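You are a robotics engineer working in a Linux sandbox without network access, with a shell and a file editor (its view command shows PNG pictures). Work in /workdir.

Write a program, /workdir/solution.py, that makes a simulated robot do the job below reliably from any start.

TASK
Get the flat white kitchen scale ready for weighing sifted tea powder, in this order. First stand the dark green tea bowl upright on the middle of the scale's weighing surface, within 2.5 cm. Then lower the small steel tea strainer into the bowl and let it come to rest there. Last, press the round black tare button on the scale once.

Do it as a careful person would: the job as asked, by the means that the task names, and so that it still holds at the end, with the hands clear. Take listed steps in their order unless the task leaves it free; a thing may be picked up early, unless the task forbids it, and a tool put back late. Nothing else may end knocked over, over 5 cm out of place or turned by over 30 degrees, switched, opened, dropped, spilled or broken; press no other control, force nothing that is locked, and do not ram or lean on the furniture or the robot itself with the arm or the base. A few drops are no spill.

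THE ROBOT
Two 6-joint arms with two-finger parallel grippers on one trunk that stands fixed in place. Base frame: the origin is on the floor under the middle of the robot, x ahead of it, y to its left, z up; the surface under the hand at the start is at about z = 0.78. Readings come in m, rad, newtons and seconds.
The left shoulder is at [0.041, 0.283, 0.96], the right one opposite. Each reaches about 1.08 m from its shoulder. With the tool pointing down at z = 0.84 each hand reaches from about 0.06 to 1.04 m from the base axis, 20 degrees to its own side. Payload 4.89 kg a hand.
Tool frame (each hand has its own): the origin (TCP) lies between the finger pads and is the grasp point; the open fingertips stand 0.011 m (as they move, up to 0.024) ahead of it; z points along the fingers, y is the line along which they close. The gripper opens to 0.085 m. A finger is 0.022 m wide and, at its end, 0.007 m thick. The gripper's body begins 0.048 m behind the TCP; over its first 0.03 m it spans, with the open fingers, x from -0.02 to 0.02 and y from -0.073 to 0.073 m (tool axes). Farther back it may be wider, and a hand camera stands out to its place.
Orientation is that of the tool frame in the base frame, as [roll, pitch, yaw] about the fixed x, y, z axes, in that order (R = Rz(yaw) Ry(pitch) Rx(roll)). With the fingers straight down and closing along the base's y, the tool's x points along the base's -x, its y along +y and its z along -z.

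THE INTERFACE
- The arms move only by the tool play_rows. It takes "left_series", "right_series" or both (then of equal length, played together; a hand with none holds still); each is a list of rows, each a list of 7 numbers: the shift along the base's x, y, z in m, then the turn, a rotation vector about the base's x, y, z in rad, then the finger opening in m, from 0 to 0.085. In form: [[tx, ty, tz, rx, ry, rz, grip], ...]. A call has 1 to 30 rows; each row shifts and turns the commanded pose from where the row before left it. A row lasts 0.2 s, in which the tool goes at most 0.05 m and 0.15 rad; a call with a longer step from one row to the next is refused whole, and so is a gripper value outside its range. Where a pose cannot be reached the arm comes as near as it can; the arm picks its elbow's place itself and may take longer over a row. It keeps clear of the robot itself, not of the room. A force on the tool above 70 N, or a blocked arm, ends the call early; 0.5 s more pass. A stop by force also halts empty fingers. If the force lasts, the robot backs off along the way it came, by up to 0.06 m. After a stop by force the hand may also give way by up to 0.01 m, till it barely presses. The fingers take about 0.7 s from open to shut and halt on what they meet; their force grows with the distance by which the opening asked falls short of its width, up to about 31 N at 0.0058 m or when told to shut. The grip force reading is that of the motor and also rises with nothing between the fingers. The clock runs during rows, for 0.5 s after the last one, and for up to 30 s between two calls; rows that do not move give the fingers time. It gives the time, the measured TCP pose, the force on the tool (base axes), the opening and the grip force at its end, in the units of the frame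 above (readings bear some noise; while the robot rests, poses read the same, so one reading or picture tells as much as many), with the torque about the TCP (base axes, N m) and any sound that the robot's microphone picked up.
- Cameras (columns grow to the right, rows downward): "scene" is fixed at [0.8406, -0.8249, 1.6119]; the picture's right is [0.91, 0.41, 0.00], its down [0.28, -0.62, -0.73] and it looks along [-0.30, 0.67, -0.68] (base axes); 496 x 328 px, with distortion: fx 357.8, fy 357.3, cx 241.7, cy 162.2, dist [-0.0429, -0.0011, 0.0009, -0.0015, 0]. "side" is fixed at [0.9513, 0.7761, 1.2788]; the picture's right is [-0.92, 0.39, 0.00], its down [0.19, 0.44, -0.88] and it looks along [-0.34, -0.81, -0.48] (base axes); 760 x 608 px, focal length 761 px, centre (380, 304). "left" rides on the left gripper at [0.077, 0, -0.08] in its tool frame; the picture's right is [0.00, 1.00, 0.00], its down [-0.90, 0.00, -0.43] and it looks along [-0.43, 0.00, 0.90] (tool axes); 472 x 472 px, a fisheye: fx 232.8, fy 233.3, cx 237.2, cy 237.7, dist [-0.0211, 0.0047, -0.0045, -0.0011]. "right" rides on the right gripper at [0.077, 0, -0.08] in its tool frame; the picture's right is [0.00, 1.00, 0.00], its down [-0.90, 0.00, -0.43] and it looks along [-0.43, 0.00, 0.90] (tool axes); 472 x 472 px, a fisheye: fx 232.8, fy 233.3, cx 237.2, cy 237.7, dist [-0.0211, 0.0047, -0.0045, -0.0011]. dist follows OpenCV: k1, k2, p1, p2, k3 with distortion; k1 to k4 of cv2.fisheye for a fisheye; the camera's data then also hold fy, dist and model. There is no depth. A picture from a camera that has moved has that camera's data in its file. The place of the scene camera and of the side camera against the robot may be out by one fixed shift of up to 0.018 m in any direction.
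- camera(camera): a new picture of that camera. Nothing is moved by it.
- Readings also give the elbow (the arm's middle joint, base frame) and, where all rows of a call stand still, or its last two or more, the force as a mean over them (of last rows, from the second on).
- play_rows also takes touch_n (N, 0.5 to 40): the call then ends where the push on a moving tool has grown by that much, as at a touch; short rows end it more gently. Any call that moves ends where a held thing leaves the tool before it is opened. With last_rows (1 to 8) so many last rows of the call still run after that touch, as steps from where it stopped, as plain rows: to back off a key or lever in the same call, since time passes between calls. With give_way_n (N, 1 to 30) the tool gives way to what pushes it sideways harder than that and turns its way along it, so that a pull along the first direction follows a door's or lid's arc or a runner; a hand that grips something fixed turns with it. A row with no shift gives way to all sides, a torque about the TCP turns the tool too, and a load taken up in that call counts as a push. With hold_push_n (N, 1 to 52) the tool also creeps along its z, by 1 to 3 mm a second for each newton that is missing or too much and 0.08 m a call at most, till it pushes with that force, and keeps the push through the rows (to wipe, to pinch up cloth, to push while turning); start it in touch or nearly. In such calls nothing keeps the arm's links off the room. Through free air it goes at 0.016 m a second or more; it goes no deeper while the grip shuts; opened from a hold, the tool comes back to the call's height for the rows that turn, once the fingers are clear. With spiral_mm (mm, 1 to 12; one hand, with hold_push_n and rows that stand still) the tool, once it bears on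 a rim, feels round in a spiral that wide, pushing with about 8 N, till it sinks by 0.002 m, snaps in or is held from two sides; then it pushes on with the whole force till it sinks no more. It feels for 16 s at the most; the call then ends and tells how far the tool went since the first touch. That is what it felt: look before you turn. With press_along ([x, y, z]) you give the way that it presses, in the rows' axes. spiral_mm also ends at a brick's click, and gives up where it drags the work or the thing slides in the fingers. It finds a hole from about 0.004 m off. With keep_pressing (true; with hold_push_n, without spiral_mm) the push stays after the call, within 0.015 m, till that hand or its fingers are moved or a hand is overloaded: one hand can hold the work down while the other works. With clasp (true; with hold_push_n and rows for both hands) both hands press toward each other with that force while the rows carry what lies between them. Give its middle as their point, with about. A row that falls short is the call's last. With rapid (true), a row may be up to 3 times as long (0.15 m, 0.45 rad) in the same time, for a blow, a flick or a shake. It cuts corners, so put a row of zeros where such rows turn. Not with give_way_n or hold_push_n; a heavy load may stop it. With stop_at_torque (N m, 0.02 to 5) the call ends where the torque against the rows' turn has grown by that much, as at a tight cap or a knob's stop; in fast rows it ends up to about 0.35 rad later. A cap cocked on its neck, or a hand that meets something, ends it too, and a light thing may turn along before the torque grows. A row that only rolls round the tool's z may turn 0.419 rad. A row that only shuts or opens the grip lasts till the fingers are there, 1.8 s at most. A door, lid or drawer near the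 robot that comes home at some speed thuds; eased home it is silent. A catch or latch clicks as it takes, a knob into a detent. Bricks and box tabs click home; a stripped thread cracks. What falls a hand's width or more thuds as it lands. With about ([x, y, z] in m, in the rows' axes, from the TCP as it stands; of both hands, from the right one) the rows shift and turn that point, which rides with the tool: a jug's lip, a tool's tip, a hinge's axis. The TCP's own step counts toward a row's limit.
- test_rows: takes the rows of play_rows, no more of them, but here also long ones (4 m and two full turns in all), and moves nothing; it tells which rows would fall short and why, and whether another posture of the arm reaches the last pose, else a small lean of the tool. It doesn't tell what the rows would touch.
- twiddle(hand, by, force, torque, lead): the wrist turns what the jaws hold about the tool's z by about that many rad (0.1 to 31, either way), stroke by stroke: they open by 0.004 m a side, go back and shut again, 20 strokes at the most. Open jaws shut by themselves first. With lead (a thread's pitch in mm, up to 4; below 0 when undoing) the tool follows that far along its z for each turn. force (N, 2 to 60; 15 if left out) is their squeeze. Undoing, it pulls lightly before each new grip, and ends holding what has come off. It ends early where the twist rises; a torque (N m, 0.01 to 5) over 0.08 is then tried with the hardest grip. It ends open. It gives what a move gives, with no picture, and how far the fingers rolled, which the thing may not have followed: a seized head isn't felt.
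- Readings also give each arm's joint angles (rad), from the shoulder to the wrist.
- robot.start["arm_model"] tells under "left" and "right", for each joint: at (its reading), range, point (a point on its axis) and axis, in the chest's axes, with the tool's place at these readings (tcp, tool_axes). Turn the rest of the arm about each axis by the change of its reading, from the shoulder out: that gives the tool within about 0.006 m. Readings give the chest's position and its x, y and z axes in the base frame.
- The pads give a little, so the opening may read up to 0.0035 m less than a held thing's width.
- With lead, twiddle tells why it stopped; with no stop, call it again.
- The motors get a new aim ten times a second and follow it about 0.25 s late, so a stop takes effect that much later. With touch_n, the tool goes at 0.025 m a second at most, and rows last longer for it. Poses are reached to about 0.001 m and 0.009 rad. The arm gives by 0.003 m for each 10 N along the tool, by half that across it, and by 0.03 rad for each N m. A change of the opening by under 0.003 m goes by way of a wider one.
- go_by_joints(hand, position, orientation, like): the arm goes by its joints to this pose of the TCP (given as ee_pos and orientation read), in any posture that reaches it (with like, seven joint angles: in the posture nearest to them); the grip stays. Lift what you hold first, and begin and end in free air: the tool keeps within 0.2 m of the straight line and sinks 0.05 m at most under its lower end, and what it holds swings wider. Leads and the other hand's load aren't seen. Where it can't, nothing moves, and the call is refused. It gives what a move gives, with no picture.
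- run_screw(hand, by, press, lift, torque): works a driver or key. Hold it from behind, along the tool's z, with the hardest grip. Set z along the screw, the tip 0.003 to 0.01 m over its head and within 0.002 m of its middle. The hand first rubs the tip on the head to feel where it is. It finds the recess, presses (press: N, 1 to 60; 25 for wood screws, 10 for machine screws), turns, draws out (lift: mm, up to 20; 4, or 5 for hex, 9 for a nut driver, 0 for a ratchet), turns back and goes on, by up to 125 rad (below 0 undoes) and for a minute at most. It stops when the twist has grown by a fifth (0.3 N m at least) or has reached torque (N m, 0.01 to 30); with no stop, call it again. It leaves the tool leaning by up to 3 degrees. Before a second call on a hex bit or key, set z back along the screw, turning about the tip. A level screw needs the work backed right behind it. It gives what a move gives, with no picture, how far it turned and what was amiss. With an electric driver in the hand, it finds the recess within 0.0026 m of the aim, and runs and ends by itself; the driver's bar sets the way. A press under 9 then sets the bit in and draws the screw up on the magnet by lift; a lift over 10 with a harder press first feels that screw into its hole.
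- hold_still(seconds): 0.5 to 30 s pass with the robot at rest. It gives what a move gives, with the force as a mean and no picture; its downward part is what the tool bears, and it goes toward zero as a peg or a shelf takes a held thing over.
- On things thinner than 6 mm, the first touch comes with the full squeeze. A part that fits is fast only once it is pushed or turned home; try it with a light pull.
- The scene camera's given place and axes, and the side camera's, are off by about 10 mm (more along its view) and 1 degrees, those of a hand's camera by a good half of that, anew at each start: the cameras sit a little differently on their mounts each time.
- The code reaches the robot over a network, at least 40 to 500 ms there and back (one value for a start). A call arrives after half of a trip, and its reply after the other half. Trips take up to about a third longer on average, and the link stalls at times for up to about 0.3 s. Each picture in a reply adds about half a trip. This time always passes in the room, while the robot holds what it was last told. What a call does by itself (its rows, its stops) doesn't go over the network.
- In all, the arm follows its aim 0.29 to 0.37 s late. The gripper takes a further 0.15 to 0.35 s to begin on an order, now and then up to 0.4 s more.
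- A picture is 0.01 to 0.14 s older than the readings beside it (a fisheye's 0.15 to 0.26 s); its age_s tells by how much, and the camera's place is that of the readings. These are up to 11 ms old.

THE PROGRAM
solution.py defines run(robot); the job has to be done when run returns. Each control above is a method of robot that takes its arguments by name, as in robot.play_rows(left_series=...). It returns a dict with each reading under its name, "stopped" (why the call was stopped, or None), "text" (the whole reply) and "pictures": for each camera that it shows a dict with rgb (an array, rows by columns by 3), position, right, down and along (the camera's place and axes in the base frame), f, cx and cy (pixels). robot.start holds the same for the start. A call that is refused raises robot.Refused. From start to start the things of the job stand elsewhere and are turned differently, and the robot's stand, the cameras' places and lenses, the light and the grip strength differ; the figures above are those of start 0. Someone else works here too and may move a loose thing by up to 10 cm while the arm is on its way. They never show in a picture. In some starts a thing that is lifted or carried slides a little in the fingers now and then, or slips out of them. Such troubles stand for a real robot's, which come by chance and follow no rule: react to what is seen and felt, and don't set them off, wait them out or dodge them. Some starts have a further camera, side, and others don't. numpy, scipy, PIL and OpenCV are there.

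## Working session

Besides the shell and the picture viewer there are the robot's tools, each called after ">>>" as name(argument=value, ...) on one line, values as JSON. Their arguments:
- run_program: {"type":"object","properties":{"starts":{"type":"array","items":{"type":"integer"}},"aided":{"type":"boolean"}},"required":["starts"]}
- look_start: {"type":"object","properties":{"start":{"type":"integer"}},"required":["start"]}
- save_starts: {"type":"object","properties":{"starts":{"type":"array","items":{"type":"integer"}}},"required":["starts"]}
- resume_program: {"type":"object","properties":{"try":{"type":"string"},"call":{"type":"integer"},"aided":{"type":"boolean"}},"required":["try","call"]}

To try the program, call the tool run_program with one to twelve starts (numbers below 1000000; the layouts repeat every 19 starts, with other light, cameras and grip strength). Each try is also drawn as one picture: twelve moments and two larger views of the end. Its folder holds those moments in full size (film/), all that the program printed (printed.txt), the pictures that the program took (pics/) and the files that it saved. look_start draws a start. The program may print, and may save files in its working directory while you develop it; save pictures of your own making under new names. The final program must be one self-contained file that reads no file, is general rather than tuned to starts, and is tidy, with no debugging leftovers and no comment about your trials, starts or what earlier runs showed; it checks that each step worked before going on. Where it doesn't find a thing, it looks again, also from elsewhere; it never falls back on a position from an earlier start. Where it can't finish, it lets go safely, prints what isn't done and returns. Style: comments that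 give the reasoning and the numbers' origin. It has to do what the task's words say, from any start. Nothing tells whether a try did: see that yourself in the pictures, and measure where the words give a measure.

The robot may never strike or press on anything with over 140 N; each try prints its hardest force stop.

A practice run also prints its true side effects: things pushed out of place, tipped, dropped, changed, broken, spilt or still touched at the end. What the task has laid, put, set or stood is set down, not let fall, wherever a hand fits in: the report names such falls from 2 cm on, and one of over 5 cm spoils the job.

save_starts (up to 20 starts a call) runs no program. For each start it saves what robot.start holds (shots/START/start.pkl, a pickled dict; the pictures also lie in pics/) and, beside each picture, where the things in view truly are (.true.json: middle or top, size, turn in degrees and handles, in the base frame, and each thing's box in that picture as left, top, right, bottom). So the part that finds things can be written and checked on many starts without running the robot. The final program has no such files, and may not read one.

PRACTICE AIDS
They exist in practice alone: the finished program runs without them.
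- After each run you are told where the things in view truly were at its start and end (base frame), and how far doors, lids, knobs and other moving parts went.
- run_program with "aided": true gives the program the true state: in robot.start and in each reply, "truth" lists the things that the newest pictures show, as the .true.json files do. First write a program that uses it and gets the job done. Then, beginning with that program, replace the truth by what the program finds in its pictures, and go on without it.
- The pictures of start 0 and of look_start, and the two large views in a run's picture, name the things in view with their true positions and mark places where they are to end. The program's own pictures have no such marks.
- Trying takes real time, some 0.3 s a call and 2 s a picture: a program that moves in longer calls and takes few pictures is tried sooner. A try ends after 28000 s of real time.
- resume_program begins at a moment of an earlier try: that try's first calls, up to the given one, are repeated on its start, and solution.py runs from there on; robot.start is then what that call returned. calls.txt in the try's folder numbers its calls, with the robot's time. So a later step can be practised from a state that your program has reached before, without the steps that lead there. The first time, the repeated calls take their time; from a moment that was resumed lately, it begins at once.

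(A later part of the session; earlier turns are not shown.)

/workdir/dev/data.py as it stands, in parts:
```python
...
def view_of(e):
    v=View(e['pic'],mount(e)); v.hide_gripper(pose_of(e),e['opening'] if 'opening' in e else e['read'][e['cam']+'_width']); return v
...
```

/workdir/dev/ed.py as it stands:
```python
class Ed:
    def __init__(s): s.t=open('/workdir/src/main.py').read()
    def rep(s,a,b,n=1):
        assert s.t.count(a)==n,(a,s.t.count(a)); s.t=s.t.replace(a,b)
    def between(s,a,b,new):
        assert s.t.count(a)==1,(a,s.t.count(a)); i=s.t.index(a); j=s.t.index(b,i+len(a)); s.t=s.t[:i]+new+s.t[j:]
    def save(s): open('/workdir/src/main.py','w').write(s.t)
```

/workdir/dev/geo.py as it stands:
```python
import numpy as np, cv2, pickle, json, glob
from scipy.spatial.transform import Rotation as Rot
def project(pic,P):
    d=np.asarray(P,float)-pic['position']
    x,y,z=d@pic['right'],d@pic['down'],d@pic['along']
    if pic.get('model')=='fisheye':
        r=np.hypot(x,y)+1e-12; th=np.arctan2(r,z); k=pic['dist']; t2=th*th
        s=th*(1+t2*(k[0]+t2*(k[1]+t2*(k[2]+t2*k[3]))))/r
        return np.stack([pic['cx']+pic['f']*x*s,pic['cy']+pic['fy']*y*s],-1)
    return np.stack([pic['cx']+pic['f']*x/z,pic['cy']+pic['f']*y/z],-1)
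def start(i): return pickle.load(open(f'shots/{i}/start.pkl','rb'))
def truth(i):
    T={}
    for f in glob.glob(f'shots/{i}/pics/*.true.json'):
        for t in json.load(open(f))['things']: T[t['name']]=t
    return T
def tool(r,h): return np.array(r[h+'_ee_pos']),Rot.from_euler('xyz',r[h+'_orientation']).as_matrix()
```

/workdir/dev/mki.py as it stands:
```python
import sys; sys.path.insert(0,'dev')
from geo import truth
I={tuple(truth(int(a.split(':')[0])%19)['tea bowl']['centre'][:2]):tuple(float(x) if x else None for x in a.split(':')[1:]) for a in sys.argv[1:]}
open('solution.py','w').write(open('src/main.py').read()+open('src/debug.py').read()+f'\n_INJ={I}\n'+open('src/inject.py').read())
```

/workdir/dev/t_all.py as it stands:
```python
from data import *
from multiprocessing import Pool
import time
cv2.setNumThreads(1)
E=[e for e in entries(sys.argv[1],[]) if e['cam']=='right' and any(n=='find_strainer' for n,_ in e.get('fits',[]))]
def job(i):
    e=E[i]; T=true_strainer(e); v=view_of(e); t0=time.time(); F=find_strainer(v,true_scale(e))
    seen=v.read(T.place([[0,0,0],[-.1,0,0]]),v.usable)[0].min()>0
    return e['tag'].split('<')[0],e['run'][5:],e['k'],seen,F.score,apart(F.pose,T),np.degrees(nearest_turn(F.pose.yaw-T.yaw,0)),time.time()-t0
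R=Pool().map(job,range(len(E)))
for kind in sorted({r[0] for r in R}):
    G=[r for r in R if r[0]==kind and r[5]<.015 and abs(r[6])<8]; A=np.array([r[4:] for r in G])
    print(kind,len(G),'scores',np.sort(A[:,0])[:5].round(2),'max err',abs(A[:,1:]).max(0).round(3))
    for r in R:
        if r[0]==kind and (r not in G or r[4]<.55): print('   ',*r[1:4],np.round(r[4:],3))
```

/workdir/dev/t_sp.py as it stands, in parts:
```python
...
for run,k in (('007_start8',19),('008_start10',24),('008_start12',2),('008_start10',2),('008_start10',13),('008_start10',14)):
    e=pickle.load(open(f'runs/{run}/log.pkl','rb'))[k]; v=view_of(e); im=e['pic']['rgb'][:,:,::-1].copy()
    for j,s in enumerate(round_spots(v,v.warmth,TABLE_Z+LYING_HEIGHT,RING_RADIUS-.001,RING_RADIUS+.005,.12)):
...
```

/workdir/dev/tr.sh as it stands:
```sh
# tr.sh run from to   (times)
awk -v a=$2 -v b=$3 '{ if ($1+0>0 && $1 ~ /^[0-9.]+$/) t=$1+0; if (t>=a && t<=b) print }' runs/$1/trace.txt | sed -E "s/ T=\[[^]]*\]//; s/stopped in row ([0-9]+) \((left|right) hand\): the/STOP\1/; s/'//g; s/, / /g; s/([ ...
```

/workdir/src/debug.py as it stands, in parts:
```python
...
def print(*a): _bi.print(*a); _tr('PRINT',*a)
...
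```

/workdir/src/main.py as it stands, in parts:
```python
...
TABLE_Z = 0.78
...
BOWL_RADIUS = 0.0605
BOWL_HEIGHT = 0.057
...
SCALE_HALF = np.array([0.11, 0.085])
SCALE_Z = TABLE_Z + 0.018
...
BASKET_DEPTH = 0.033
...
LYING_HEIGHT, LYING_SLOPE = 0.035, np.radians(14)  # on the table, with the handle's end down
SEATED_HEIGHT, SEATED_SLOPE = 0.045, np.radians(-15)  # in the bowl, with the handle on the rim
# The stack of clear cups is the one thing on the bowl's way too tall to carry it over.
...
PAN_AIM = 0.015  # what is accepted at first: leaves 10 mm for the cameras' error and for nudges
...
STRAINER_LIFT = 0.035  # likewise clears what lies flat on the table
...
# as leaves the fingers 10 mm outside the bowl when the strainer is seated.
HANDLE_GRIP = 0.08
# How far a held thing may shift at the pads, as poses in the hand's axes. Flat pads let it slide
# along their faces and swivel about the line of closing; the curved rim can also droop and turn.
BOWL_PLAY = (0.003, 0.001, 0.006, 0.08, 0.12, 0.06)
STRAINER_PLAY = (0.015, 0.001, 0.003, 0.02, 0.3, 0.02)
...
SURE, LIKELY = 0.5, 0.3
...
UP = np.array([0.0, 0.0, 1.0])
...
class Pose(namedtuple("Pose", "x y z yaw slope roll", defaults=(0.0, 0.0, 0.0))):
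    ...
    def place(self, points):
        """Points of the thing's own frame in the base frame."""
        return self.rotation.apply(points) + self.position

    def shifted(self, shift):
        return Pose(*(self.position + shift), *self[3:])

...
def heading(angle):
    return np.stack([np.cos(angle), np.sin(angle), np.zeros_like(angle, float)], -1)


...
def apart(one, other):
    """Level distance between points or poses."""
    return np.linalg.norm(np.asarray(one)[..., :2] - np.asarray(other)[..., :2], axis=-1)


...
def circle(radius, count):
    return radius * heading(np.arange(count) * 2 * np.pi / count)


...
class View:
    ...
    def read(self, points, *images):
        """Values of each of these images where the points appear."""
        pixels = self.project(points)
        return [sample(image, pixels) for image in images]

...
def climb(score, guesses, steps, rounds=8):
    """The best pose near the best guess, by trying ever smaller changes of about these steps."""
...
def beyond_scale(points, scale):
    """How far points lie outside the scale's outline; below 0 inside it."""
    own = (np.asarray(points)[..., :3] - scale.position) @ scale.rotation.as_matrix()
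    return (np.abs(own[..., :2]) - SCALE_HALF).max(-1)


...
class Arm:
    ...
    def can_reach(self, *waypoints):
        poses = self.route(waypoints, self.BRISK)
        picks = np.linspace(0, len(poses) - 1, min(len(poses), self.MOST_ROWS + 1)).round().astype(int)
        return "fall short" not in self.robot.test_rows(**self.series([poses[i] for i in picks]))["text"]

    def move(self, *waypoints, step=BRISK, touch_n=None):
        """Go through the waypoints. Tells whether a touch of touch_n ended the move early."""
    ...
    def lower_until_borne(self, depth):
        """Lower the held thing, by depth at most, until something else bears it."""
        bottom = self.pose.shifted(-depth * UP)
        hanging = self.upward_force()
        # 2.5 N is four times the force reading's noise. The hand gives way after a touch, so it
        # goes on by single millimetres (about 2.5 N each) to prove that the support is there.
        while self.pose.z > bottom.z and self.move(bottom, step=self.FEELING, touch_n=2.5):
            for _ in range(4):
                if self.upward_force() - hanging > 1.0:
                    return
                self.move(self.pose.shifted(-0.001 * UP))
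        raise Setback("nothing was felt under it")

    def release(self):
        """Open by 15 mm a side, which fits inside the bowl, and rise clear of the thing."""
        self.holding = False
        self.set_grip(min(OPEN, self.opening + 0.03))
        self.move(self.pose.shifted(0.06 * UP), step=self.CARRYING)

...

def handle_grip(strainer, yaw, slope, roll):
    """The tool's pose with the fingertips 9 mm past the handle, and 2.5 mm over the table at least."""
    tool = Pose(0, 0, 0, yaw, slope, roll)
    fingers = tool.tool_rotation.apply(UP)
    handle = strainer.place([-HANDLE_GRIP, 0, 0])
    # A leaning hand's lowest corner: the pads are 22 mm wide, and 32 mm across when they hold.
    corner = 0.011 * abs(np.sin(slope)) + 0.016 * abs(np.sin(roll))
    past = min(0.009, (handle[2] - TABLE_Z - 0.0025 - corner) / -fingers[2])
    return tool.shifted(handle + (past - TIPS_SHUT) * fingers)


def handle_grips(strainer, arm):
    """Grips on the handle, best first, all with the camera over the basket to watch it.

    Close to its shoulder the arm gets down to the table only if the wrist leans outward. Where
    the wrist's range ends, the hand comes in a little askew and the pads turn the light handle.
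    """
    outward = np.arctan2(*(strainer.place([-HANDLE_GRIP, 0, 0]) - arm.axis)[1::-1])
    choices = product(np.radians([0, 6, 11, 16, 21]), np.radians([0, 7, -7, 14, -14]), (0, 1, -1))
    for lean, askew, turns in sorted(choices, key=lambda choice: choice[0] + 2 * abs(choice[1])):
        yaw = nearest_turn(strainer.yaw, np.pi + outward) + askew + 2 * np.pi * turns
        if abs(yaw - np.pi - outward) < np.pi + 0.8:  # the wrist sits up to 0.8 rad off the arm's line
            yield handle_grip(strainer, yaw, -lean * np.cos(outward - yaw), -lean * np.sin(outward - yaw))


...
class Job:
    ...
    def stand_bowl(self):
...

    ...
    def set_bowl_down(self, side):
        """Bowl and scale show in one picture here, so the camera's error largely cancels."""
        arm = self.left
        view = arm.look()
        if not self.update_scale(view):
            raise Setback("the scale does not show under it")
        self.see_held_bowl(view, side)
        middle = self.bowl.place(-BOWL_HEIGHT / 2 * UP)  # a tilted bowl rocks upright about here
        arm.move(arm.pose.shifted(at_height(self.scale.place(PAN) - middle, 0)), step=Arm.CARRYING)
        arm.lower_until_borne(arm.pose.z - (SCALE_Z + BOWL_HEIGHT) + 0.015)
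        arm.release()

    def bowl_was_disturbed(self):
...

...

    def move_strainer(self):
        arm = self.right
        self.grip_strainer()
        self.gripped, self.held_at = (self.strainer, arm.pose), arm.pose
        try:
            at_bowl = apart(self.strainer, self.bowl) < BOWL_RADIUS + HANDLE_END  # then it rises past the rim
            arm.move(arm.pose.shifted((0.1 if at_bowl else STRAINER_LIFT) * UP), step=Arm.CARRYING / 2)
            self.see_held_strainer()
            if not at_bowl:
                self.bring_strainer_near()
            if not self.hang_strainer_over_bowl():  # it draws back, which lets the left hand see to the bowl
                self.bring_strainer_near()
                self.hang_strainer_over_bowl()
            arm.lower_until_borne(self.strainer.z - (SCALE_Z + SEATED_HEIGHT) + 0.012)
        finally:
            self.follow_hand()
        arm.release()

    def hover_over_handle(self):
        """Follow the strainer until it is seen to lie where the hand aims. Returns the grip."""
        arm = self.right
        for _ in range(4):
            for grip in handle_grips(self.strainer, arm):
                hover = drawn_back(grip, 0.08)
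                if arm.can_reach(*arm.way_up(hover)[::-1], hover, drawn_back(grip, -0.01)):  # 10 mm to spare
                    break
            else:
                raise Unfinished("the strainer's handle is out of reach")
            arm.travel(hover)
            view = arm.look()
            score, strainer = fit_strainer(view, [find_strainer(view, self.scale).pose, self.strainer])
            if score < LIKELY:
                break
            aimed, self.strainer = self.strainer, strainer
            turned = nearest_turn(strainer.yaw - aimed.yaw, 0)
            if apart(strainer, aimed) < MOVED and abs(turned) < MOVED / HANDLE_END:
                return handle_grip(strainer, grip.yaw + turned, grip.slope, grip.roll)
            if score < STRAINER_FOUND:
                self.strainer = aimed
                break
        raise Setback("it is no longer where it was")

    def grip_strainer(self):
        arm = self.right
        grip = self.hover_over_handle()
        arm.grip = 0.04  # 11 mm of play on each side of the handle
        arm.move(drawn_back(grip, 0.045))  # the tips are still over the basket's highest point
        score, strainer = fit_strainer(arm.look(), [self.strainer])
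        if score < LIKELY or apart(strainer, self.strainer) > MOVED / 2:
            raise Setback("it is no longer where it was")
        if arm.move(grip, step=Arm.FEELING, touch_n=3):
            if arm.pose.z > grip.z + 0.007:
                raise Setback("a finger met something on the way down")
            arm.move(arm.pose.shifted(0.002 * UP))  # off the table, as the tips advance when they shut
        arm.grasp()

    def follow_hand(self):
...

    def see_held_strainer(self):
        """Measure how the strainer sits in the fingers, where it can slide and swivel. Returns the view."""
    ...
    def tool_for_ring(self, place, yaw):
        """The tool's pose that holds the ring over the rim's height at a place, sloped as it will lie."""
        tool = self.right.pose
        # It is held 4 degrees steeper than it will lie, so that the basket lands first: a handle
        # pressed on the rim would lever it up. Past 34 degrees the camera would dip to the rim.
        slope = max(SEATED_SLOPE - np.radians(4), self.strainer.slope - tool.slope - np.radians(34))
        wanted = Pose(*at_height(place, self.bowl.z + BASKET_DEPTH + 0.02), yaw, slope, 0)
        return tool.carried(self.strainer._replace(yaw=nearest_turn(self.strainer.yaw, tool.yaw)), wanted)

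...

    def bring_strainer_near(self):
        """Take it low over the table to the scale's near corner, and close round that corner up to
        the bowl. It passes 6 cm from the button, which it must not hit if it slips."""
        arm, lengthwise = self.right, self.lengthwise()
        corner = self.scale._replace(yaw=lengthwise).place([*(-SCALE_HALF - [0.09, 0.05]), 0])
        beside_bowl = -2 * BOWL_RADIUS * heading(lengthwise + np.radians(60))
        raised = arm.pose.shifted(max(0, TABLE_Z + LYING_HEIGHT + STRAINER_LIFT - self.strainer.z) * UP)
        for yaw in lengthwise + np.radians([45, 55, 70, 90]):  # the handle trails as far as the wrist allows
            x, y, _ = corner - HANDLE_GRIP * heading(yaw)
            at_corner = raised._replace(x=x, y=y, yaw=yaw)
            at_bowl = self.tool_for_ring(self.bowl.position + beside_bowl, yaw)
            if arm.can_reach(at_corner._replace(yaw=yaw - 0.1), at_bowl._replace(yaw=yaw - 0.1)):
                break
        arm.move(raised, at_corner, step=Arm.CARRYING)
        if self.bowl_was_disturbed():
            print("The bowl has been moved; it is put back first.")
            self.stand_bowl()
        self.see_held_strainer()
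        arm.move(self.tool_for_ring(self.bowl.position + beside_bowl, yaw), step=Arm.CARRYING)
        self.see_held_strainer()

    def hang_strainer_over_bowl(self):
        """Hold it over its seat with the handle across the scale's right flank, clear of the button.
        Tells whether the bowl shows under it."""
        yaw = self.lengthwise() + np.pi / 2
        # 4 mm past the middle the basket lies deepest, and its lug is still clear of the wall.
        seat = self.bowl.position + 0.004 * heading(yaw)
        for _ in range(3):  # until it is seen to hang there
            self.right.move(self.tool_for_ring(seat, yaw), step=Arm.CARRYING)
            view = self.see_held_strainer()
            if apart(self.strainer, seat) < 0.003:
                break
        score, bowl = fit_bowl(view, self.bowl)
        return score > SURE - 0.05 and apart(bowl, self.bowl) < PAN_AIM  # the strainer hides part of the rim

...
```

```bash
cd /workdir && cat > /tmp/e2.py <<'E'
import sys; sys.path.insert(0,'dev')
from ed import Ed
e=Ed()
e.rep('''HANDLE_GRIP = 0.08
''','''HANDLE_GRIP = 0.08
NECK_GRIP = 0.05  # the pads just clear the ring, and their tips stay 14 mm over the table
RING_OVER_RIM = BASKET_DEPTH + 0.02  # the basket passes 20 mm over the bowl's rim
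''')
e.between('def handle_grip(strainer','    tool = Pose(0, 0, 0, yaw','''def handle_grip(handle, yaw, slope, roll):
    """The tool's pose with the fingertips 9 mm past a point of the handle, but 2.5 mm over the table."""
''')
e.rep('''    handle = strainer.place([-HANDLE_GRIP, 0, 0])
''','')
e.rep('''def handle_grips(strainer, arm):
    """Grips on the handle, best first, all with the camera over the basket to watch it.
''','''def handle_grips(strainer, hold, arm):
    """Grips at hold from the ring's middle, best first, all with the camera over the basket.
''')
e.rep('''    outward = np.arctan2(*(strainer.place([-HANDLE_GRIP, 0, 0]) - arm.axis)[1::-1])
''','''    handle = strainer.place([-hold, 0, 0])
    outward = np.arctan2(handle[1] - arm.axis[1], handle[0] - arm.axis[0])
''')
e.rep('yield handle_grip(strainer, yaw,','yield handle_grip(handle, yaw,')
e.rep('def hover_over_handle(self):','def hover_over_handle(self, hold):')
e.rep('handle_grips(self.strainer, arm)','handle_grips(self.strainer, hold, arm)')
e.rep('return handle_grip(strainer, grip.yaw','return handle_grip(strainer.place([-hold, 0, 0]), grip.yaw')
e.rep('def grip_strainer(self):','def grip_strainer(self, hold):')
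e.rep('self.hover_over_handle()','self.hover_over_handle(hold)')
e.between('''    def move_strainer(self):''','''    def hover_over_handle(''','''    def move_strainer(self):
        # A clear plastic glove that hardly shows lies alongside the scale, and fingers that shut close
        # to the table would catch it. A strainer that has come down there, or a finger's reach short
        # of there, is first fetched by its neck and laid on the bare table.
        handle = self.strainer.place([-HANDLE_GRIP, 0, 0])
        alongside = (handle - self.scale.position) @ heading(self.lengthwise()) > -SCALE_HALF[0] - 0.06
        if alongside and beyond_scale(self.strainer, self.scale) > 0:
            self.carry_strainer(NECK_GRIP, self.take_strainer_to_corner, TABLE_Z + LYING_HEIGHT)
        self.carry_strainer(HANDLE_GRIP, self.take_strainer_to_bowl, SCALE_Z + SEATED_HEIGHT)

    def carry_strainer(self, hold, take_there, ring_z):
        """Pick it up at hold from the ring's middle, take it away, and set it down with the ring near ring_z."""
        arm = self.right
        self.grip_strainer(hold)
        self.gripped, self.held_at = (self.strainer, arm.pose), arm.pose
        try:
            arm.move(arm.pose.shifted(STRAINER_LIFT * UP), step=Arm.CARRYING / 2)
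            self.see_held_strainer()
            take_there()
            arm.lower_until_borne(self.strainer.z - ring_z)
        finally:
            self.follow_hand()
        arm.release()

''')
e.rep('self.bowl.z + BASKET_DEPTH + 0.02), yaw','self.bowl.z + RING_OVER_RIM), yaw')
e.between('''    def bring_strainer_near(self):''','''    def hang_strainer_over_bowl(''','''    def tool_beside_bowl(self, yaw):
        """The ring comes in over the scale's flank, 6 cm from the button, which it must not hit if it slips."""
        entry = heading(self.lengthwise() + np.radians(60))
        return self.tool_for_ring(self.bowl.position - 2 * BOWL_RADIUS * entry, yaw)

    def take_strainer_to_corner(self):
        """Low over the table, to a hand's width short of the scale's near right corner."""
        arm, lengthwise = self.right, self.lengthwise()
        corner = self.scale._replace(yaw=lengthwise).place([*(-SCALE_HALF - [0.09, 0.05]), 0])
        raised = arm.pose.shifted(max(0, TABLE_Z + LYING_HEIGHT + STRAINER_LIFT - self.strainer.z) * UP)
        for yaw in lengthwise + np.radians([45, 55, 70, 90]):  # the handle trails as far as the wrist allows
            x, y, _ = corner - HANDLE_GRIP * heading(yaw)
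            at_corner = raised._replace(x=x, y=y, yaw=yaw)
            if arm.can_reach(*(tool._replace(yaw=yaw - 0.1) for tool in (at_corner, self.tool_beside_bowl(yaw)))):
                break
        arm.move(raised, at_corner, step=Arm.CARRYING)

    def take_strainer_beside_bowl(self):
        self.take_strainer_to_corner()
        if self.bowl_was_disturbed():
            print("The bowl has been moved; it is put back first.")
            self.stand_bowl()
        self.see_held_strainer()
        self.right.move(self.tool_beside_bowl(self.right.pose.yaw), step=Arm.CARRYING)
        self.see_held_strainer()

    def take_strainer_to_bowl(self):
        if beyond_scale(self.strainer, self.scale) > 0:
            self.take_strainer_beside_bowl()
        else:  # from the scale or out of the bowl, it first rises past the rim
            rise = self.bowl.z + RING_OVER_RIM - self.strainer.z
            self.right.move(self.right.pose.shifted(rise * UP), step=Arm.CARRYING)
        if not self.hang_strainer_over_bowl():  # it draws back, which lets the left hand see to the bowl
            self.take_strainer_beside_bowl()
            self.hang_strainer_over_bowl()

''')
e.rep('''        """Lower the held thing, by depth at most, until something else bears it."""
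        bottom = self.pose.shifted(-depth * UP)
''','''        """Lower the held thing by about depth, until something else bears it."""
        bottom = self.pose.shifted(-(depth + 0.015) * UP)  # the error of a height that is seen from above
''')
e.rep('arm.lower_until_borne(arm.pose.z - (SCALE_Z + BOWL_HEIGHT) + 0.015)','arm.lower_until_borne(arm.pose.z - (SCALE_Z + BOWL_HEIGHT))')
e.rep('SEATED_HEIGHT, SEATED_SLOPE = 0.045,','SEATED_HEIGHT, SEATED_SLOPE = 0.049,')
e.rep('return score > SURE - 0.05 and apart(bowl, self.bowl) < PAN_AIM  # the strainer hides part of the rim','return score > SURE and apart(bowl, self.bowl) < PAN_AIM')
e.save()
E
python3 /tmp/e2.py && awk 'length>120{print FILENAME": "FNR": "length}' src/main.py; python3 dev/t_all.py 'runs/01[13]_*'; for r in runs/01[34]*; do grep -B3 "fit_bowl" $r/trace.txt | grep -A1 fit_held | grep fit_bowl; done;  python3 dev/mki.py 6::0.08 13::0.09 14::0.11 && python3 -c "import solution"
```

```text
hover_over_handle 11 scores [0.89 0.96 0.98 0.99 1.  ] max err [0.003 0.963 0.263]
    011_start37 16 True [ 0.999  0.021 -1.468  0.242]
    013_start0 12 True [0.908 0.042 2.026 0.236]
look_down_on 16 scores [0.82 0.84 0.85 0.86 0.89] max err [0.004 1.097 0.464]
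strainer_is_seated 7 scores [0.69 0.77 0.82 0.82 0.91] max err [3.000e-03 1.240e+00 3.088e+00]
      fit_bowl 0.72 [0.699 -0.080 0.855 | 0 0 0]
      fit_bowl 0.22 [0.740 -0.021 0.855 | 0 0 0]
      fit_bowl 0.76 [0.751 -0.038 0.855 | 0 0 0]
      fit_bowl 0.72 [0.749 0.017 0.855 | 0 0 0]
      fit_bowl 0.66 [0.705 -0.084 0.855 | 0 0 0]
      fit_bowl 0.66 [0.701 0.021 0.855 | 0 0 0]
```

>>> run_program(starts=[6,13,14], aided=true)

```text
start 6: the program ran to its end; ended at 166 s after 112 calls; force stops 0; side effects: none; picture: runs/015_start6/film.png
truly, at the start (base frame, m): tea bowl middle [0.839, 0.378, 0.81], turned -47.0 degrees; kitchen scale pan top [0.698, -0.03, 0.798], turned -90.0 degrees; tea strainer middle [0.384, -0.201, 0.804], turned -167.0 degrees; kitchen scale tare button middle [0.594, -0.085, 0.799], slid to -0.0 (shut 0.0, open 0.002); plastic cup middle [0.632, 0.279, 0.926], turned -90.0 degrees; plastic cup middle [0.632, 0.279, 0.921], turned -90.0 degrees; plastic cup middle [0.632, 0.279, 0.916], turned -90.0 degrees; plastic cup middle [0.632, 0.279, 0.911], turned -90.0 degrees; plastic cup middle [0.632, 0.279, 0.906], turned -90.0 degrees; plastic cup middle [0.632, 0.279, 0.901], turned -90.0 degrees; plastic cup middle [0.632, 0.279, 0.896], turned -90.0 degrees; plastic cup middle [0.632, 0.279, 0.891], turned -90.0 degrees; plastic cup middle [0.632, 0.279, 0.886], turned -90.0 degrees; plastic cup middle [0.632, 0.279, 0.881], turned -90.0 degrees; plastic cup middle [0.632, 0.279, 0.876], turned -90.0 degrees; plastic cup middle [0.632, 0.279, 0.872], turned -90.0 degrees
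truly, at the end (base frame, m): tea bowl middle [0.702, -0.03, 0.828], turned -63.0 degrees; kitchen scale pan top [0.698, -0.03, 0.798], turned -90.0 degrees; tea strainer middle [0.704, -0.087, 0.859], turned 90.0 degrees; kitchen scale tare button middle [0.594, -0.085, 0.799], slid to -0.0 (shut 0.0, open 0.002); plastic cup middle [0.632, 0.279, 0.926], turned -90.0 degrees; plastic cup middle [0.632, 0.279, 0.921], turned -90.0 degrees; plastic cup middle [0.632, 0.279, 0.916], turned -90.0 degrees; plastic cup middle [0.632, 0.279, 0.911], turned -90.0 degrees; plastic cup middle [0.632, 0.279, 0.906], turned -90.0 degrees; plastic cup middle [0.632, 0.279, 0.901], turned -90.0 degrees; plastic cup middle [0.632, 0.279, 0.896], turned -90.0 degrees; plastic cup middle [0.632, 0.279, 0.891], turned -90.0 degrees; plastic cup middle [0.632, 0.279, 0.886], turned -90.0 degrees; plastic cup middle [0.632, 0.279, 0.881], turned -90.0 degrees; plastic cup middle [0.632, 0.279, 0.876], turned -90.0 degrees; plastic cup middle [0.632, 0.279, 0.872], turned -90.0 degrees
truly, parts that move: kitchen scale tare button slides from 0 (shut) to 2 (open) mm: -0 at the start, -0 to -0 on the way, -0 at the end
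inject {'left': None, 'right': 0.08}
Trying the strainer again: it slipped out of the fingers.
Done: the bowl stands 4 mm from the middle of the scale, the strainer rests in it, and tare is pressed.

start 13: the program ran to its end; ended at 212 s after 132 calls; force stops 0; side effects: none; picture: runs/015_start13/film.png
truly, at the start (base frame, m): tea bowl middle [0.876, 0.269, 0.81], turned 79.0 degrees; kitchen scale pan top [0.698, -0.08, 0.798], turned -90.0 degrees; tea strainer middle [0.291, -0.449, 0.804], turned -111.0 degrees; kitchen scale tare button middle [0.594, -0.135, 0.799], slid to -0.0 (shut 0.0, open 0.002); plastic cup middle [0.632, 0.229, 0.926], turned -90.0 degrees; plastic cup middle [0.632, 0.229, 0.921], turned -90.0 degrees; plastic cup middle [0.632, 0.229, 0.916], turned -90.0 degrees; plastic cup middle [0.632, 0.229, 0.911], turned -90.0 degrees; plastic cup middle [0.632, 0.229, 0.906], turned -90.0 degrees; plastic cup middle [0.632, 0.229, 0.901], turned -90.0 degrees; plastic cup middle [0.632, 0.229, 0.896], turned -90.0 degrees; plastic cup middle [0.632, 0.229, 0.891], turned -90.0 degrees; plastic cup middle [0.632, 0.229, 0.886], turned -90.0 degrees; plastic cup middle [0.632, 0.229, 0.881], turned -90.0 degrees; plastic cup middle [0.632, 0.229, 0.876], turned -90.0 degrees; plastic cup middle [0.632, 0.229, 0.872], turned -90.0 degrees
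truly, at the end (base frame, m): tea bowl middle [0.696, -0.083, 0.828], turned 96.0 degrees; kitchen scale pan top [0.698, -0.08, 0.798], turned -90.0 degrees; tea strainer middle [0.696, -0.128, 0.856], turned 90.0 degrees; kitchen scale tare button middle [0.594, -0.135, 0.799], slid to -0.0 (shut 0.0, open 0.002); plastic cup middle [0.632, 0.229, 0.926], turned -90.0 degrees; plastic cup middle [0.632, 0.229, 0.921], turned -90.0 degrees; plastic cup middle [0.632, 0.229, 0.916], turned -90.0 degrees; plastic cup middle [0.632, 0.229, 0.911], turned -90.0 degrees; plastic cup middle [0.632, 0.229, 0.906], turned -90.0 degrees; plastic cup middle [0.632, 0.229, 0.901], turned -90.0 degrees; plastic cup middle [0.632, 0.229, 0.896], turned -90.0 degrees; plastic cup middle [0.632, 0.229, 0.891], turned -90.0 degrees; plastic cup middle [0.632, 0.229, 0.886], turned -90.0 degrees; plastic cup middle [0.632, 0.229, 0.881], turned -90.0 degrees; plastic cup middle [0.632, 0.229, 0.876], turned -90.0 degrees; plastic cup middle [0.632, 0.229, 0.872], turned -90.0 degrees
truly, parts that move: kitchen scale tare button slides from 0 (shut) to 2 (open) mm: -0 at the start, -0 to -0 on the way, -0 at the end
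inject {'left': None, 'right': 0.09}
Trying the strainer again: it slipped out of the fingers.
Trying the strainer again: it slipped out of the fingers.
Trying the strainer again: it slipped out of the fingers.
Done: the bowl stands 2 mm from the middle of the scale, the strainer rests in it, and tare is pressed.

start 14: the program ran to its end; ended at 162 s after 82 calls; force stops 0; side effects: tea strainer was dropped, not set down; tea strainer was let fall 12 cm into its place; picture: runs/015_start14/film.png
truly, at the start (base frame, m): tea bowl middle [0.831, 0.238, 0.81], turned -22.0 degrees; kitchen scale pan top [0.698, -0.13, 0.798], turned -90.0 degrees; tea strainer middle [0.423, -0.227, 0.804], turned -176.0 degrees; kitchen scale tare button middle [0.594, -0.185, 0.799], slid to -0.0 (shut 0.0, open 0.002); plastic cup middle [0.632, 0.179, 0.926], turned -90.0 degrees; plastic cup middle [0.632, 0.179, 0.921], turned -90.0 degrees; plastic cup middle [0.632, 0.179, 0.916], turned -90.0 degrees; plastic cup middle [0.632, 0.179, 0.911], turned -90.0 degrees; plastic cup middle [0.632, 0.179, 0.906], turned -90.0 degrees; plastic cup middle [0.632, 0.179, 0.901], turned -90.0 degrees; plastic cup middle [0.632, 0.179, 0.896], turned -90.0 degrees; plastic cup middle [0.632, 0.179, 0.891], turned -90.0 degrees; plastic cup middle [0.632, 0.179, 0.886], turned -90.0 degrees; plastic cup middle [0.632, 0.179, 0.881], turned -90.0 degrees; plastic cup middle [0.632, 0.179, 0.876], turned -90.0 degrees; plastic cup middle [0.632, 0.179, 0.872], turned -90.0 degrees
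truly, at the end (base frame, m): tea bowl middle [0.698, -0.13, 0.828], turned 80.0 degrees; kitchen scale pan top [0.698, -0.13, 0.798], turned -90.0 degrees; tea strainer middle [0.604, -0.361, 0.805], turned 54.0 degrees; kitchen scale tare button middle [0.594, -0.185, 0.799], slid to -0.0 (shut 0.0, open 0.002); plastic cup middle [0.632, 0.179, 0.926], turned -90.0 degrees; plastic cup middle [0.632, 0.179, 0.921], turned -90.0 degrees; plastic cup middle [0.632, 0.179, 0.916], turned -90.0 degrees; plastic cup middle [0.632, 0.179, 0.911], turned -90.0 degrees; plastic cup middle [0.632, 0.179, 0.906], turned -90.0 degrees; plastic cup middle [0.632, 0.179, 0.901], turned -90.0 degrees; plastic cup middle [0.632, 0.179, 0.896], turned -90.0 degrees; plastic cup middle [0.632, 0.179, 0.891], turned -90.0 degrees; plastic cup middle [0.632, 0.179, 0.886], turned -90.0 degrees; plastic cup middle [0.632, 0.179, 0.881], turned -90.0 degrees; plastic cup middle [0.632, 0.179, 0.876], turned -90.0 degrees; plastic cup middle [0.632, 0.179, 0.872], turned -90.0 degrees
truly, parts that move: kitchen scale tare button slides from 0 (shut) to 2 (open) mm: -0 at the start, -0 to -0 on the way, -0 at the end; kettle lid turns from 0 (shut) to 82 (open) degrees: -0 at the start, -0 to -0 on the way, -0 at the end
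inject {'left': None, 'right': 0.11}
Trying the bowl again: it is no longer where it was.
Trying the strainer again: it slipped out of the fingers.
Stopped, because the strainer was not found. Not done: rest the strainer in the bowl, press the tare button, leave everything in place with the hands clear.
```

```bash
cd /workdir && bash dev/tr.sh 015_start14 85 170 | grep -v "upward\|lower_until" | sed -E 's/\(bowl[^)]*\)//' | cut -c1-130 | head -24; echo; bash dev/tr.sh 015_start6 120 148 | sed -E 's/\(bowl[^)]*\)//' | cut -c1-130; cat dev/show.py
```

```text
 85.9 r take_strainer_beside_bowl [.594 -.282 .947 | 45 -32 0] w=.018 F=[-.1 -.9 .4] 
 look 20 right 1.0  (strainer [.612 -.264 .922] 45.0 32)
 fit_held 1.00 [.643 -.232 .908 | 45 -18 0]
 89.3 r hang_strainer_over_bowl [.643 -.243 .948 | 64 -32 -0] w=.0 F=[-.19 -.11 .19] 
PRINT Trying the strainer again: it slipped out of the fingers.
 91.2 r strainer_is_seated [.669 -.204 .946 | 64 -0 0] w=.0852 F=[-.1 -.2 .4] 
 look 21 right 1.0  (strainer [.604 -.361 .805] 54.0 77)
 find_strainer .40 [.722 -.217 .855 | 45 0 0]
 99.3 r travel [.710 -.180 1.069 | 180 0 0] w=.0852 F=[-.2 1.1 -.7] 
 look 22 right 1.0  (strainer [.604 -.361 .805] 54.0 77)
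 find_strainer .29 [.619 .047 .815 | 93 14 0]
 104.5 r travel [.760 -.080 1.069 | 180 0 -0] w=.0852 F=[.4 -.3 .7] 
 look 23 right 1.0  (strainer [.604 -.361 .805] 54.0 77)
 find_strainer .32 [.993 -.205 .815 | 331 14 0]
 109.6 r travel [.860 -.244 1.070 | 180 -0 0] w=.0852 F=[-.2 .9 -.3] 
 look 24 right 1.0  (strainer [.604 -.361 .805] 54.0 77)
 find_strainer .37 [.710 -.143 .855 | 90 0 0]
 114.4 r travel [.747 -.143 1.070 | 180 -0 -0] w=.0852 F=[.0 .4 .6] 
 look 25 right 1.0  (strainer [.604 -.361 .805] 54.0 77)
 find_strainer .38 [.820 -.125 .833 | 124 21 0]
 119.8 r travel [.761 -.331 1.071 | 180 0 0] w=.0852 F=[.4 .1 .5] 
 look 26 right 1.0  (strainer [.604 -.361 .805] 54.0 77)
 find_strainer .40 [.696 -.145 .833 | 87 21 0]
 125.2 r travel [.730 -.142 1.071 | 180 -0 0] w=.0852 F=[-.7 .0 -.2] 

 122.0 r hang_strainer_over_bowl [.704 -.099 .945 | 91 -11 -1] w=.0181 F=[-.1 -.7 .2] 
 look 28 right .99  (strainer [.705 -.072 .915] 90.0 32)
 fit_held .99 [.703 -.021 .916 | 90 -10 -1]
 123.4 r hang_strainer_over_bowl [.707 -.098 .949 | 90 -20 -0] w=.0181 F=[-.3 .5 -.8] 
 look 29 right .99  (strainer [.707 -.076 .915] 90.0 41)
 fit_held .98 [.704 -.014 .912 | 91 -14 -0]
 124.9 r hang_strainer_over_bowl [.705 -.107 .953 | 90 -25 0] w=.0181 F=[1.0 -.3 -.3] 
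 look 30 right .99  (strainer [.706 -.088 .916] 90.0 46)
 fit_held .97 [.706 -.017 .914 | 89 -13 -0]
 fit_bowl .72 [.701 -.031 .855 | 0 0 0]
 126.2 r upward_force [.705 -.107 .953 | 90 -25 -0] w=.0181 F=[-.05 .15 -.28] 
 130.5 r lower_until_borne [.706 -.107 .906 | 90 -25 -0] w=.0181 F=[.0 -.1 -.7] STOP19 force on the tool changed by as much as 
 131.6 r upward_force [.706 -.107 .906 | 90 -25 -0] w=.0181 F=[.24 .19 -.42] 
 132.7 r lower_until_borne [.706 -.107 .905 | 90 -25 -0] w=.0181 F=[-.4 -.2 1.1] 
 133.8 r upward_force [.706 -.107 .905 | 90 -25 -0] w=.0181 F=[-.39 .08 -.29] 
 134.9 r lower_until_borne [.705 -.107 .904 | 90 -25 -0] w=.0181 F=[-.6 -.8 -.6] 
 135.9 r upward_force [.705 -.107 .904 | 90 -25 -0] w=.0181 F=[.1 -.05 .07] 
 137.0 r lower_until_borne [.706 -.107 .904 | 90 -25 -0] w=.0181 F=[-.9 -.5 2.8] 
 138.1 r upward_force [.706 -.107 .904 | 90 -25 -0] w=.0181 F=[-.34 -.76 2.65] 
 140.0 r set_grip [.706 -.106 .903 | 90 -25 -0] w=.0479 F=[.0 -.3 .33] 
 141.6 r release [.706 -.108 .963 | 90 -25 -0] w=.0479 F=[.0 -.8 -.4] 
 143.3 r strainer_is_seated [.703 -.108 .945 | 90 -0 0] w=.0844 F=[.9 -.1 -.3] 
 look 31 right .99  (strainer [.704 -.087 .859] 90.0 33)
 find_strainer .67 [.705 -.043 .847 | 91 -15 0]
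 fit_scale .84 [.683 -.030 .798 | 0 0 0]
 find_bowl .93 [.702 -.033 .855 | 0 0 0]
# usage: show.py run k k k ...   (overlay fits: green; truth: red)
from data import *
run=glob.glob('runs/'+sys.argv[1])[0]; L=pickle.load(open(run+'/log.pkl','rb'))
ks=[int(a) for a in sys.argv[2:] if a.isdigit()] or range(len(L)); plain='p' in sys.argv
ST=np.r_[circle(RING_RADIUS,24),np.linspace([-HANDLE_NECK,HANDLE_HALF,0],[-HANDLE_END,HANDLE_HALF,0],10),np.linspace([-HANDLE_NECK,-HANDLE_HALF,0],[-HANDLE_END,-HANDLE_HALF,0],10)]
SC=np.array([(x*.11,y*.085,0) for x in np.linspace(-1,1,9) for y in np.linspace(-1,1,9) if max(abs(x),abs(y))==1])
Z=1.5 if len(ks)<=4 else 1 if len(ks)<=9 else .8
ims=[]
for k in ks:
    e=L[k]; v=view_of(e); im=e['pic']['rgb'][:,:,::-1].copy()
    im=cv2.resize(im,None,fx=Z,fy=Z,interpolation=cv2.INTER_CUBIC)
    def draw(pts,c):
        for p in v.project(pts): cv2.circle(im,tuple(int(round((x+.5)*Z-.5)) for x in p),1,c,-1)
    if not plain:
      cs,_=cv2.findContours(cv2.resize(v.usable,im.shape[1::-1]).astype(np.uint8),cv2.RETR_LIST,cv2.CHAIN_APPROX_NONE); cv2.drawContours(im,cs,-1,(255,0,0),1)
      for n,r in e.get('fits',[]):
        if 'bowl' in n or n=='fit_held' and e['cam']=='left': draw(Pose(*r[1]).place(circle(BOWL_RADIUS,36)),(0,255,0))
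        if 'strainer' in n or n=='fit_held' and e['cam']=='right': draw(Pose(*r[1]).place(ST),(0,255,0))
        if 'scale' in n: draw(Pose(*r[1]).place(SC),(255,255,0))
      t=e['truth'].get('tea strainer')
      if t and e['cam']=='right':
        draw(Pose(*t['handles'][0],np.radians(t['yaw']),np.radians(14-t['tilt'])).place(ST+[.087,0,0]),(0,0,255))
    cv2.putText(im,f"{k} {e['tag'][:28]}",(5,16),0,.5,(0,255,255),1); ims.append(im)
cv2.imwrite('dev/v.png',mont(ims,2 if len(ks)<=4 else 3 if len(ks)<=9 else 4))
```

```bash
cd /workdir && bash dev/tr.sh 015_start6 86 121 | grep -v "upward" | sed -E 's/\(bowl[^)]*\)//' | cut -c1-130; python3 dev/show.py 015_start6 26 27 28 30; cp dev/v.png dev/v1.png; python3 dev/show.py 015_start14 22 26 p
```

```text
 87.0 r carry_strainer [.623 -.185 .855 | 41 0 -0] w=.018 F=[.3 .1 -1.0] 
 look 21 right .99  (strainer [.625 -.184 .84] 42.0 4)
 fit_held .99 [.659 -.153 .851 | 40 14 1]
 90.1 r take_strainer_to_corner [.427 -.220 .856 | 45 -0 -0] w=.018 F=[.9 -.2 -1.1] 
 94.7 r lower_until_borne [.429 -.221 .820 | 45 -0 -0] w=.018 F=[-1.0 .4 .0] STOP15 force on the tool changed by as much as 
 96.9 r lower_until_borne [.428 -.220 .820 | 45 0 -0] w=.018 F=[.6 .4 1.1] 
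 99.0 r lower_until_borne [.429 -.220 .819 | 45 0 -0] w=.018 F=[.3 1.0 3.2] 
 101.8 r set_grip [.428 -.220 .818 | 45 -0 -0] w=.0487 F=[.14 .08 .65] 
 103.4 r release [.429 -.220 .875 | 45 -0 -0] w=.0487 F=[-.7 .4 .5] 
 104.8 r travel [.404 -.238 .892 | 43 0 -0] w=.0487 F=[.1 .3 -.4] 
 look 22 right .99  (strainer [.43 -.218 .804] 45.0 3)
 find_strainer 1.00 [.463 -.188 .815 | 45 14 0]
 fit_strainer 1.00 [.464 -.188 .815 | 45 14 0]
 106.2 r grip_strainer [.408 -.241 .857 | 45 0 -0] w=.0404 F=[-.6 -.1 .6] 
 look 23 right .99  (strainer [.43 -.218 .804] 45.0 3)
 fit_strainer .97 [.464 -.187 .819 | 44 15 -3]
 110.5 r grip_strainer [.410 -.242 .810 | 45 0 -0] w=.0404 F=[.1 .5 .2] 
 112.4 r set_grip [.411 -.241 .810 | 45 -0 0] w=.0181 F=[.06 -.09 .11] 
 114.0 r carry_strainer [.412 -.242 .845 | 45 -0 0] w=.0181 F=[-.3 .1 -.1] 
 look 24 right .99  (strainer [.434 -.22 .826] 45.0 10)
 fit_held .97 [.468 -.187 .832 | 43 1 1]
 115.8 r take_strainer_to_corner [.427 -.222 .862 | 45 -0 0] w=.0181 F=[.5 .4 -.3] 
 look 25 left .98  (strainer [.449 -.199 .842] 45.0 13)
 find_bowl .72 [.705 -.026 .855 | 0 0 0]
 look 26 right .99  (strainer [.449 -.199 .842] 45.0 13)
 fit_held .98 [.483 -.164 .845 | 45 -2 0]
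 119.3 r take_strainer_beside_bowl [.594 -.183 .949 | 45 -17 0] w=.0181 F=[-.3 -.5 -1.1] 
 look 27 right .99  (strainer [.611 -.166 .918] 46.0 35)
 fit_held .96 [.643 -.135 .904 | 45 -25 1]
```

View /workdir/dev/v1.png

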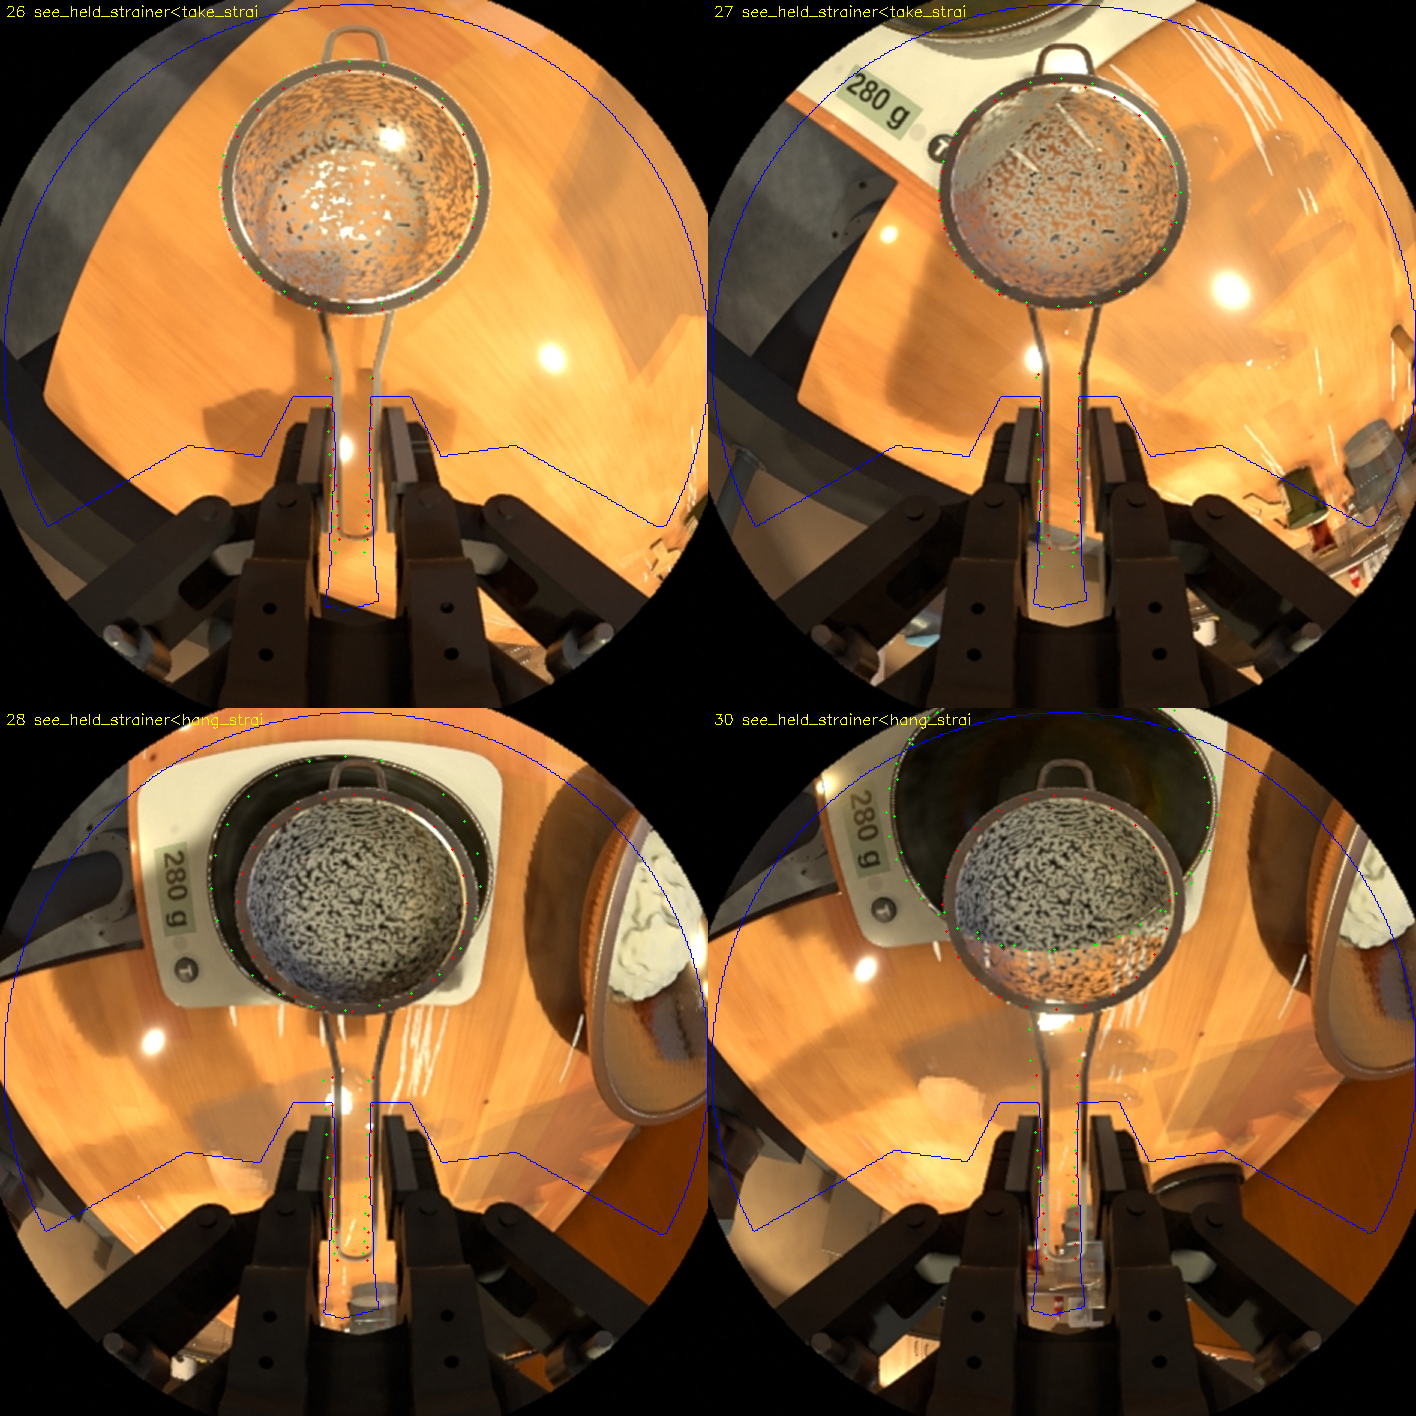

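View /workdir/dev/v.png

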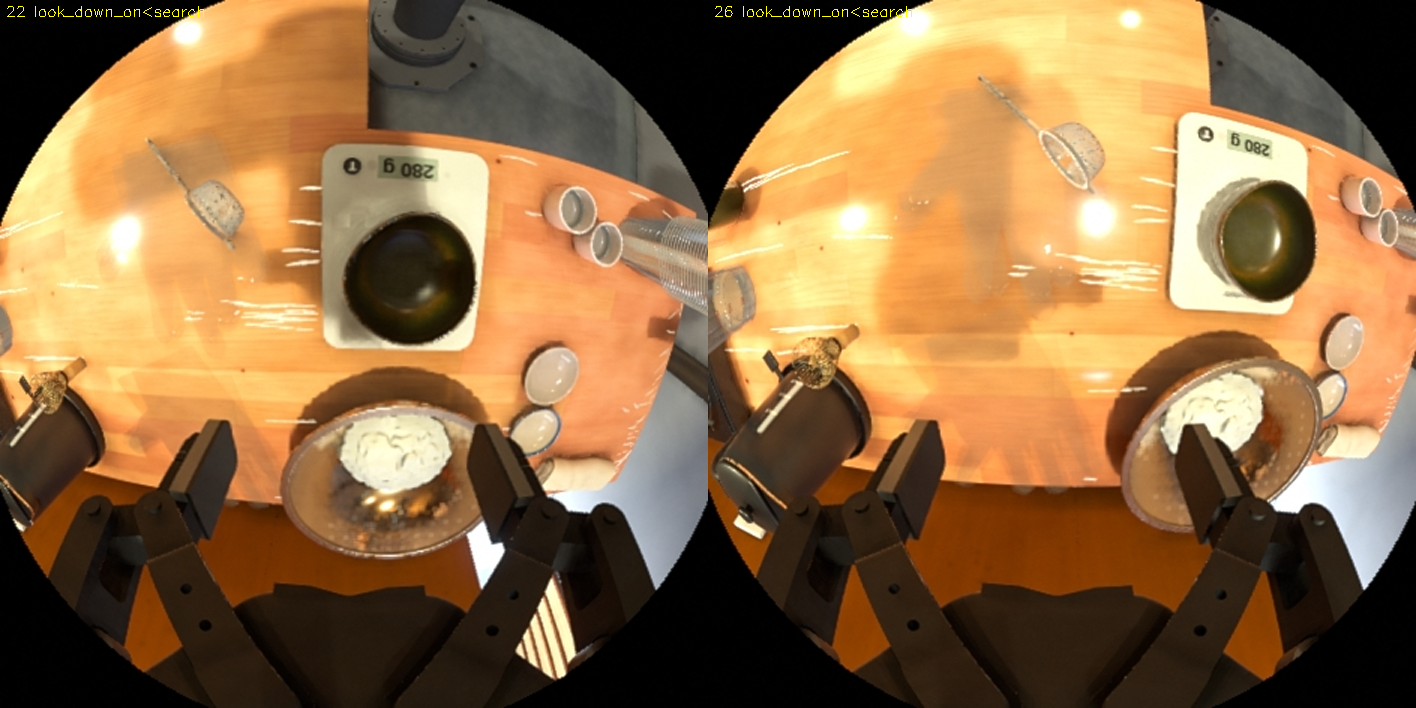

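```bash
cd /workdir && cat > dev/t_plane.py <<'E'
from data import *
ims=[]
for run,k in(('015_start6',26),('015_start6',30),('011_start21',17),('011_start29',18)):
    e=pickle.load(open(f'runs/{run}/log.pkl','rb'))[k]; v=view_of(e); t=e['truth']['tea strainer']
    T=Pose(*t['handles'][0],np.radians(t['yaw']),np.radians(14-t['tilt'])); T=Pose(*T.place([.087,0,0]),*T[3:])
    T=climb(partial(ring_score,v),[T],[.001,.001,.001,0,0,0]).pose
    x,y=np.meshgrid(np.arange(.06,-.15,-.00025),np.arange(.045,-.045,-.00025),indexing='ij')
    P=T.place(np.stack([x,y,0*x],-1).reshape(-1,3)).reshape(*x.shape,3)
    im=np.stack(v.read(P,*[np.ascontiguousarray(v.rgb[...,c]) for c in(2,1,0)]),-1).astype(np.uint8)
    for xx in np.arange(-.14,.06,.01):
        r=int(round((.06-xx)/.00025)); cv2.putText(im,f'{xx*1000:.0f}',(0,r+4),0,.35,(0,255,0),1)
        for yy in(-.01,0,.01): cv2.circle(im,(int(round((.045-yy)/.00025)),r),1,(0,255,0),-1)
    ims.append(im)
cv2.imwrite('dev/v.png',np.hstack(ims))
E
python3 dev/t_plane.py; cat dev/t_held.py
```

```text
from data import *
L=pickle.load(open('runs/006_start2/log.pkl','rb'))
import time
for k in (8,9):
    e=L[k]; v=view_of(e); tool=pose_of(e); b=Pose(*(tool.position-rim_grip(np.zeros(3),tool.yaw,-1).position))
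    t0=time.time(); F=fit_held(partial(bowl_score,v),b,tool,BOWL_PLAY); print(f(tool),f(b),round(F.score,2),f(F.pose),e['truth']['tea bowl']['centre'],time.time()-t0)
g=(Pose(0.371,-0.140,0.820,np.radians(101),np.radians(15)),Pose(0.388,-0.229,0.807,np.radians(101)))
for k in (14,16,17,18):
    e=L[k]; v=view_of(e); tool=pose_of(e); t=e['truth']['tea strainer']
    T=Pose(*t['handles'][0],np.radians(t['yaw']),np.radians(14-t['tilt'])); T=Pose(*T.place([.087,0,0]),*T[3:])
    F=fit_held(partial(ring_score,v),g[0].carried(g[1],tool),tool,STRAINER_PLAY); print(round(F.score,2),f(F.pose),f(T))
```

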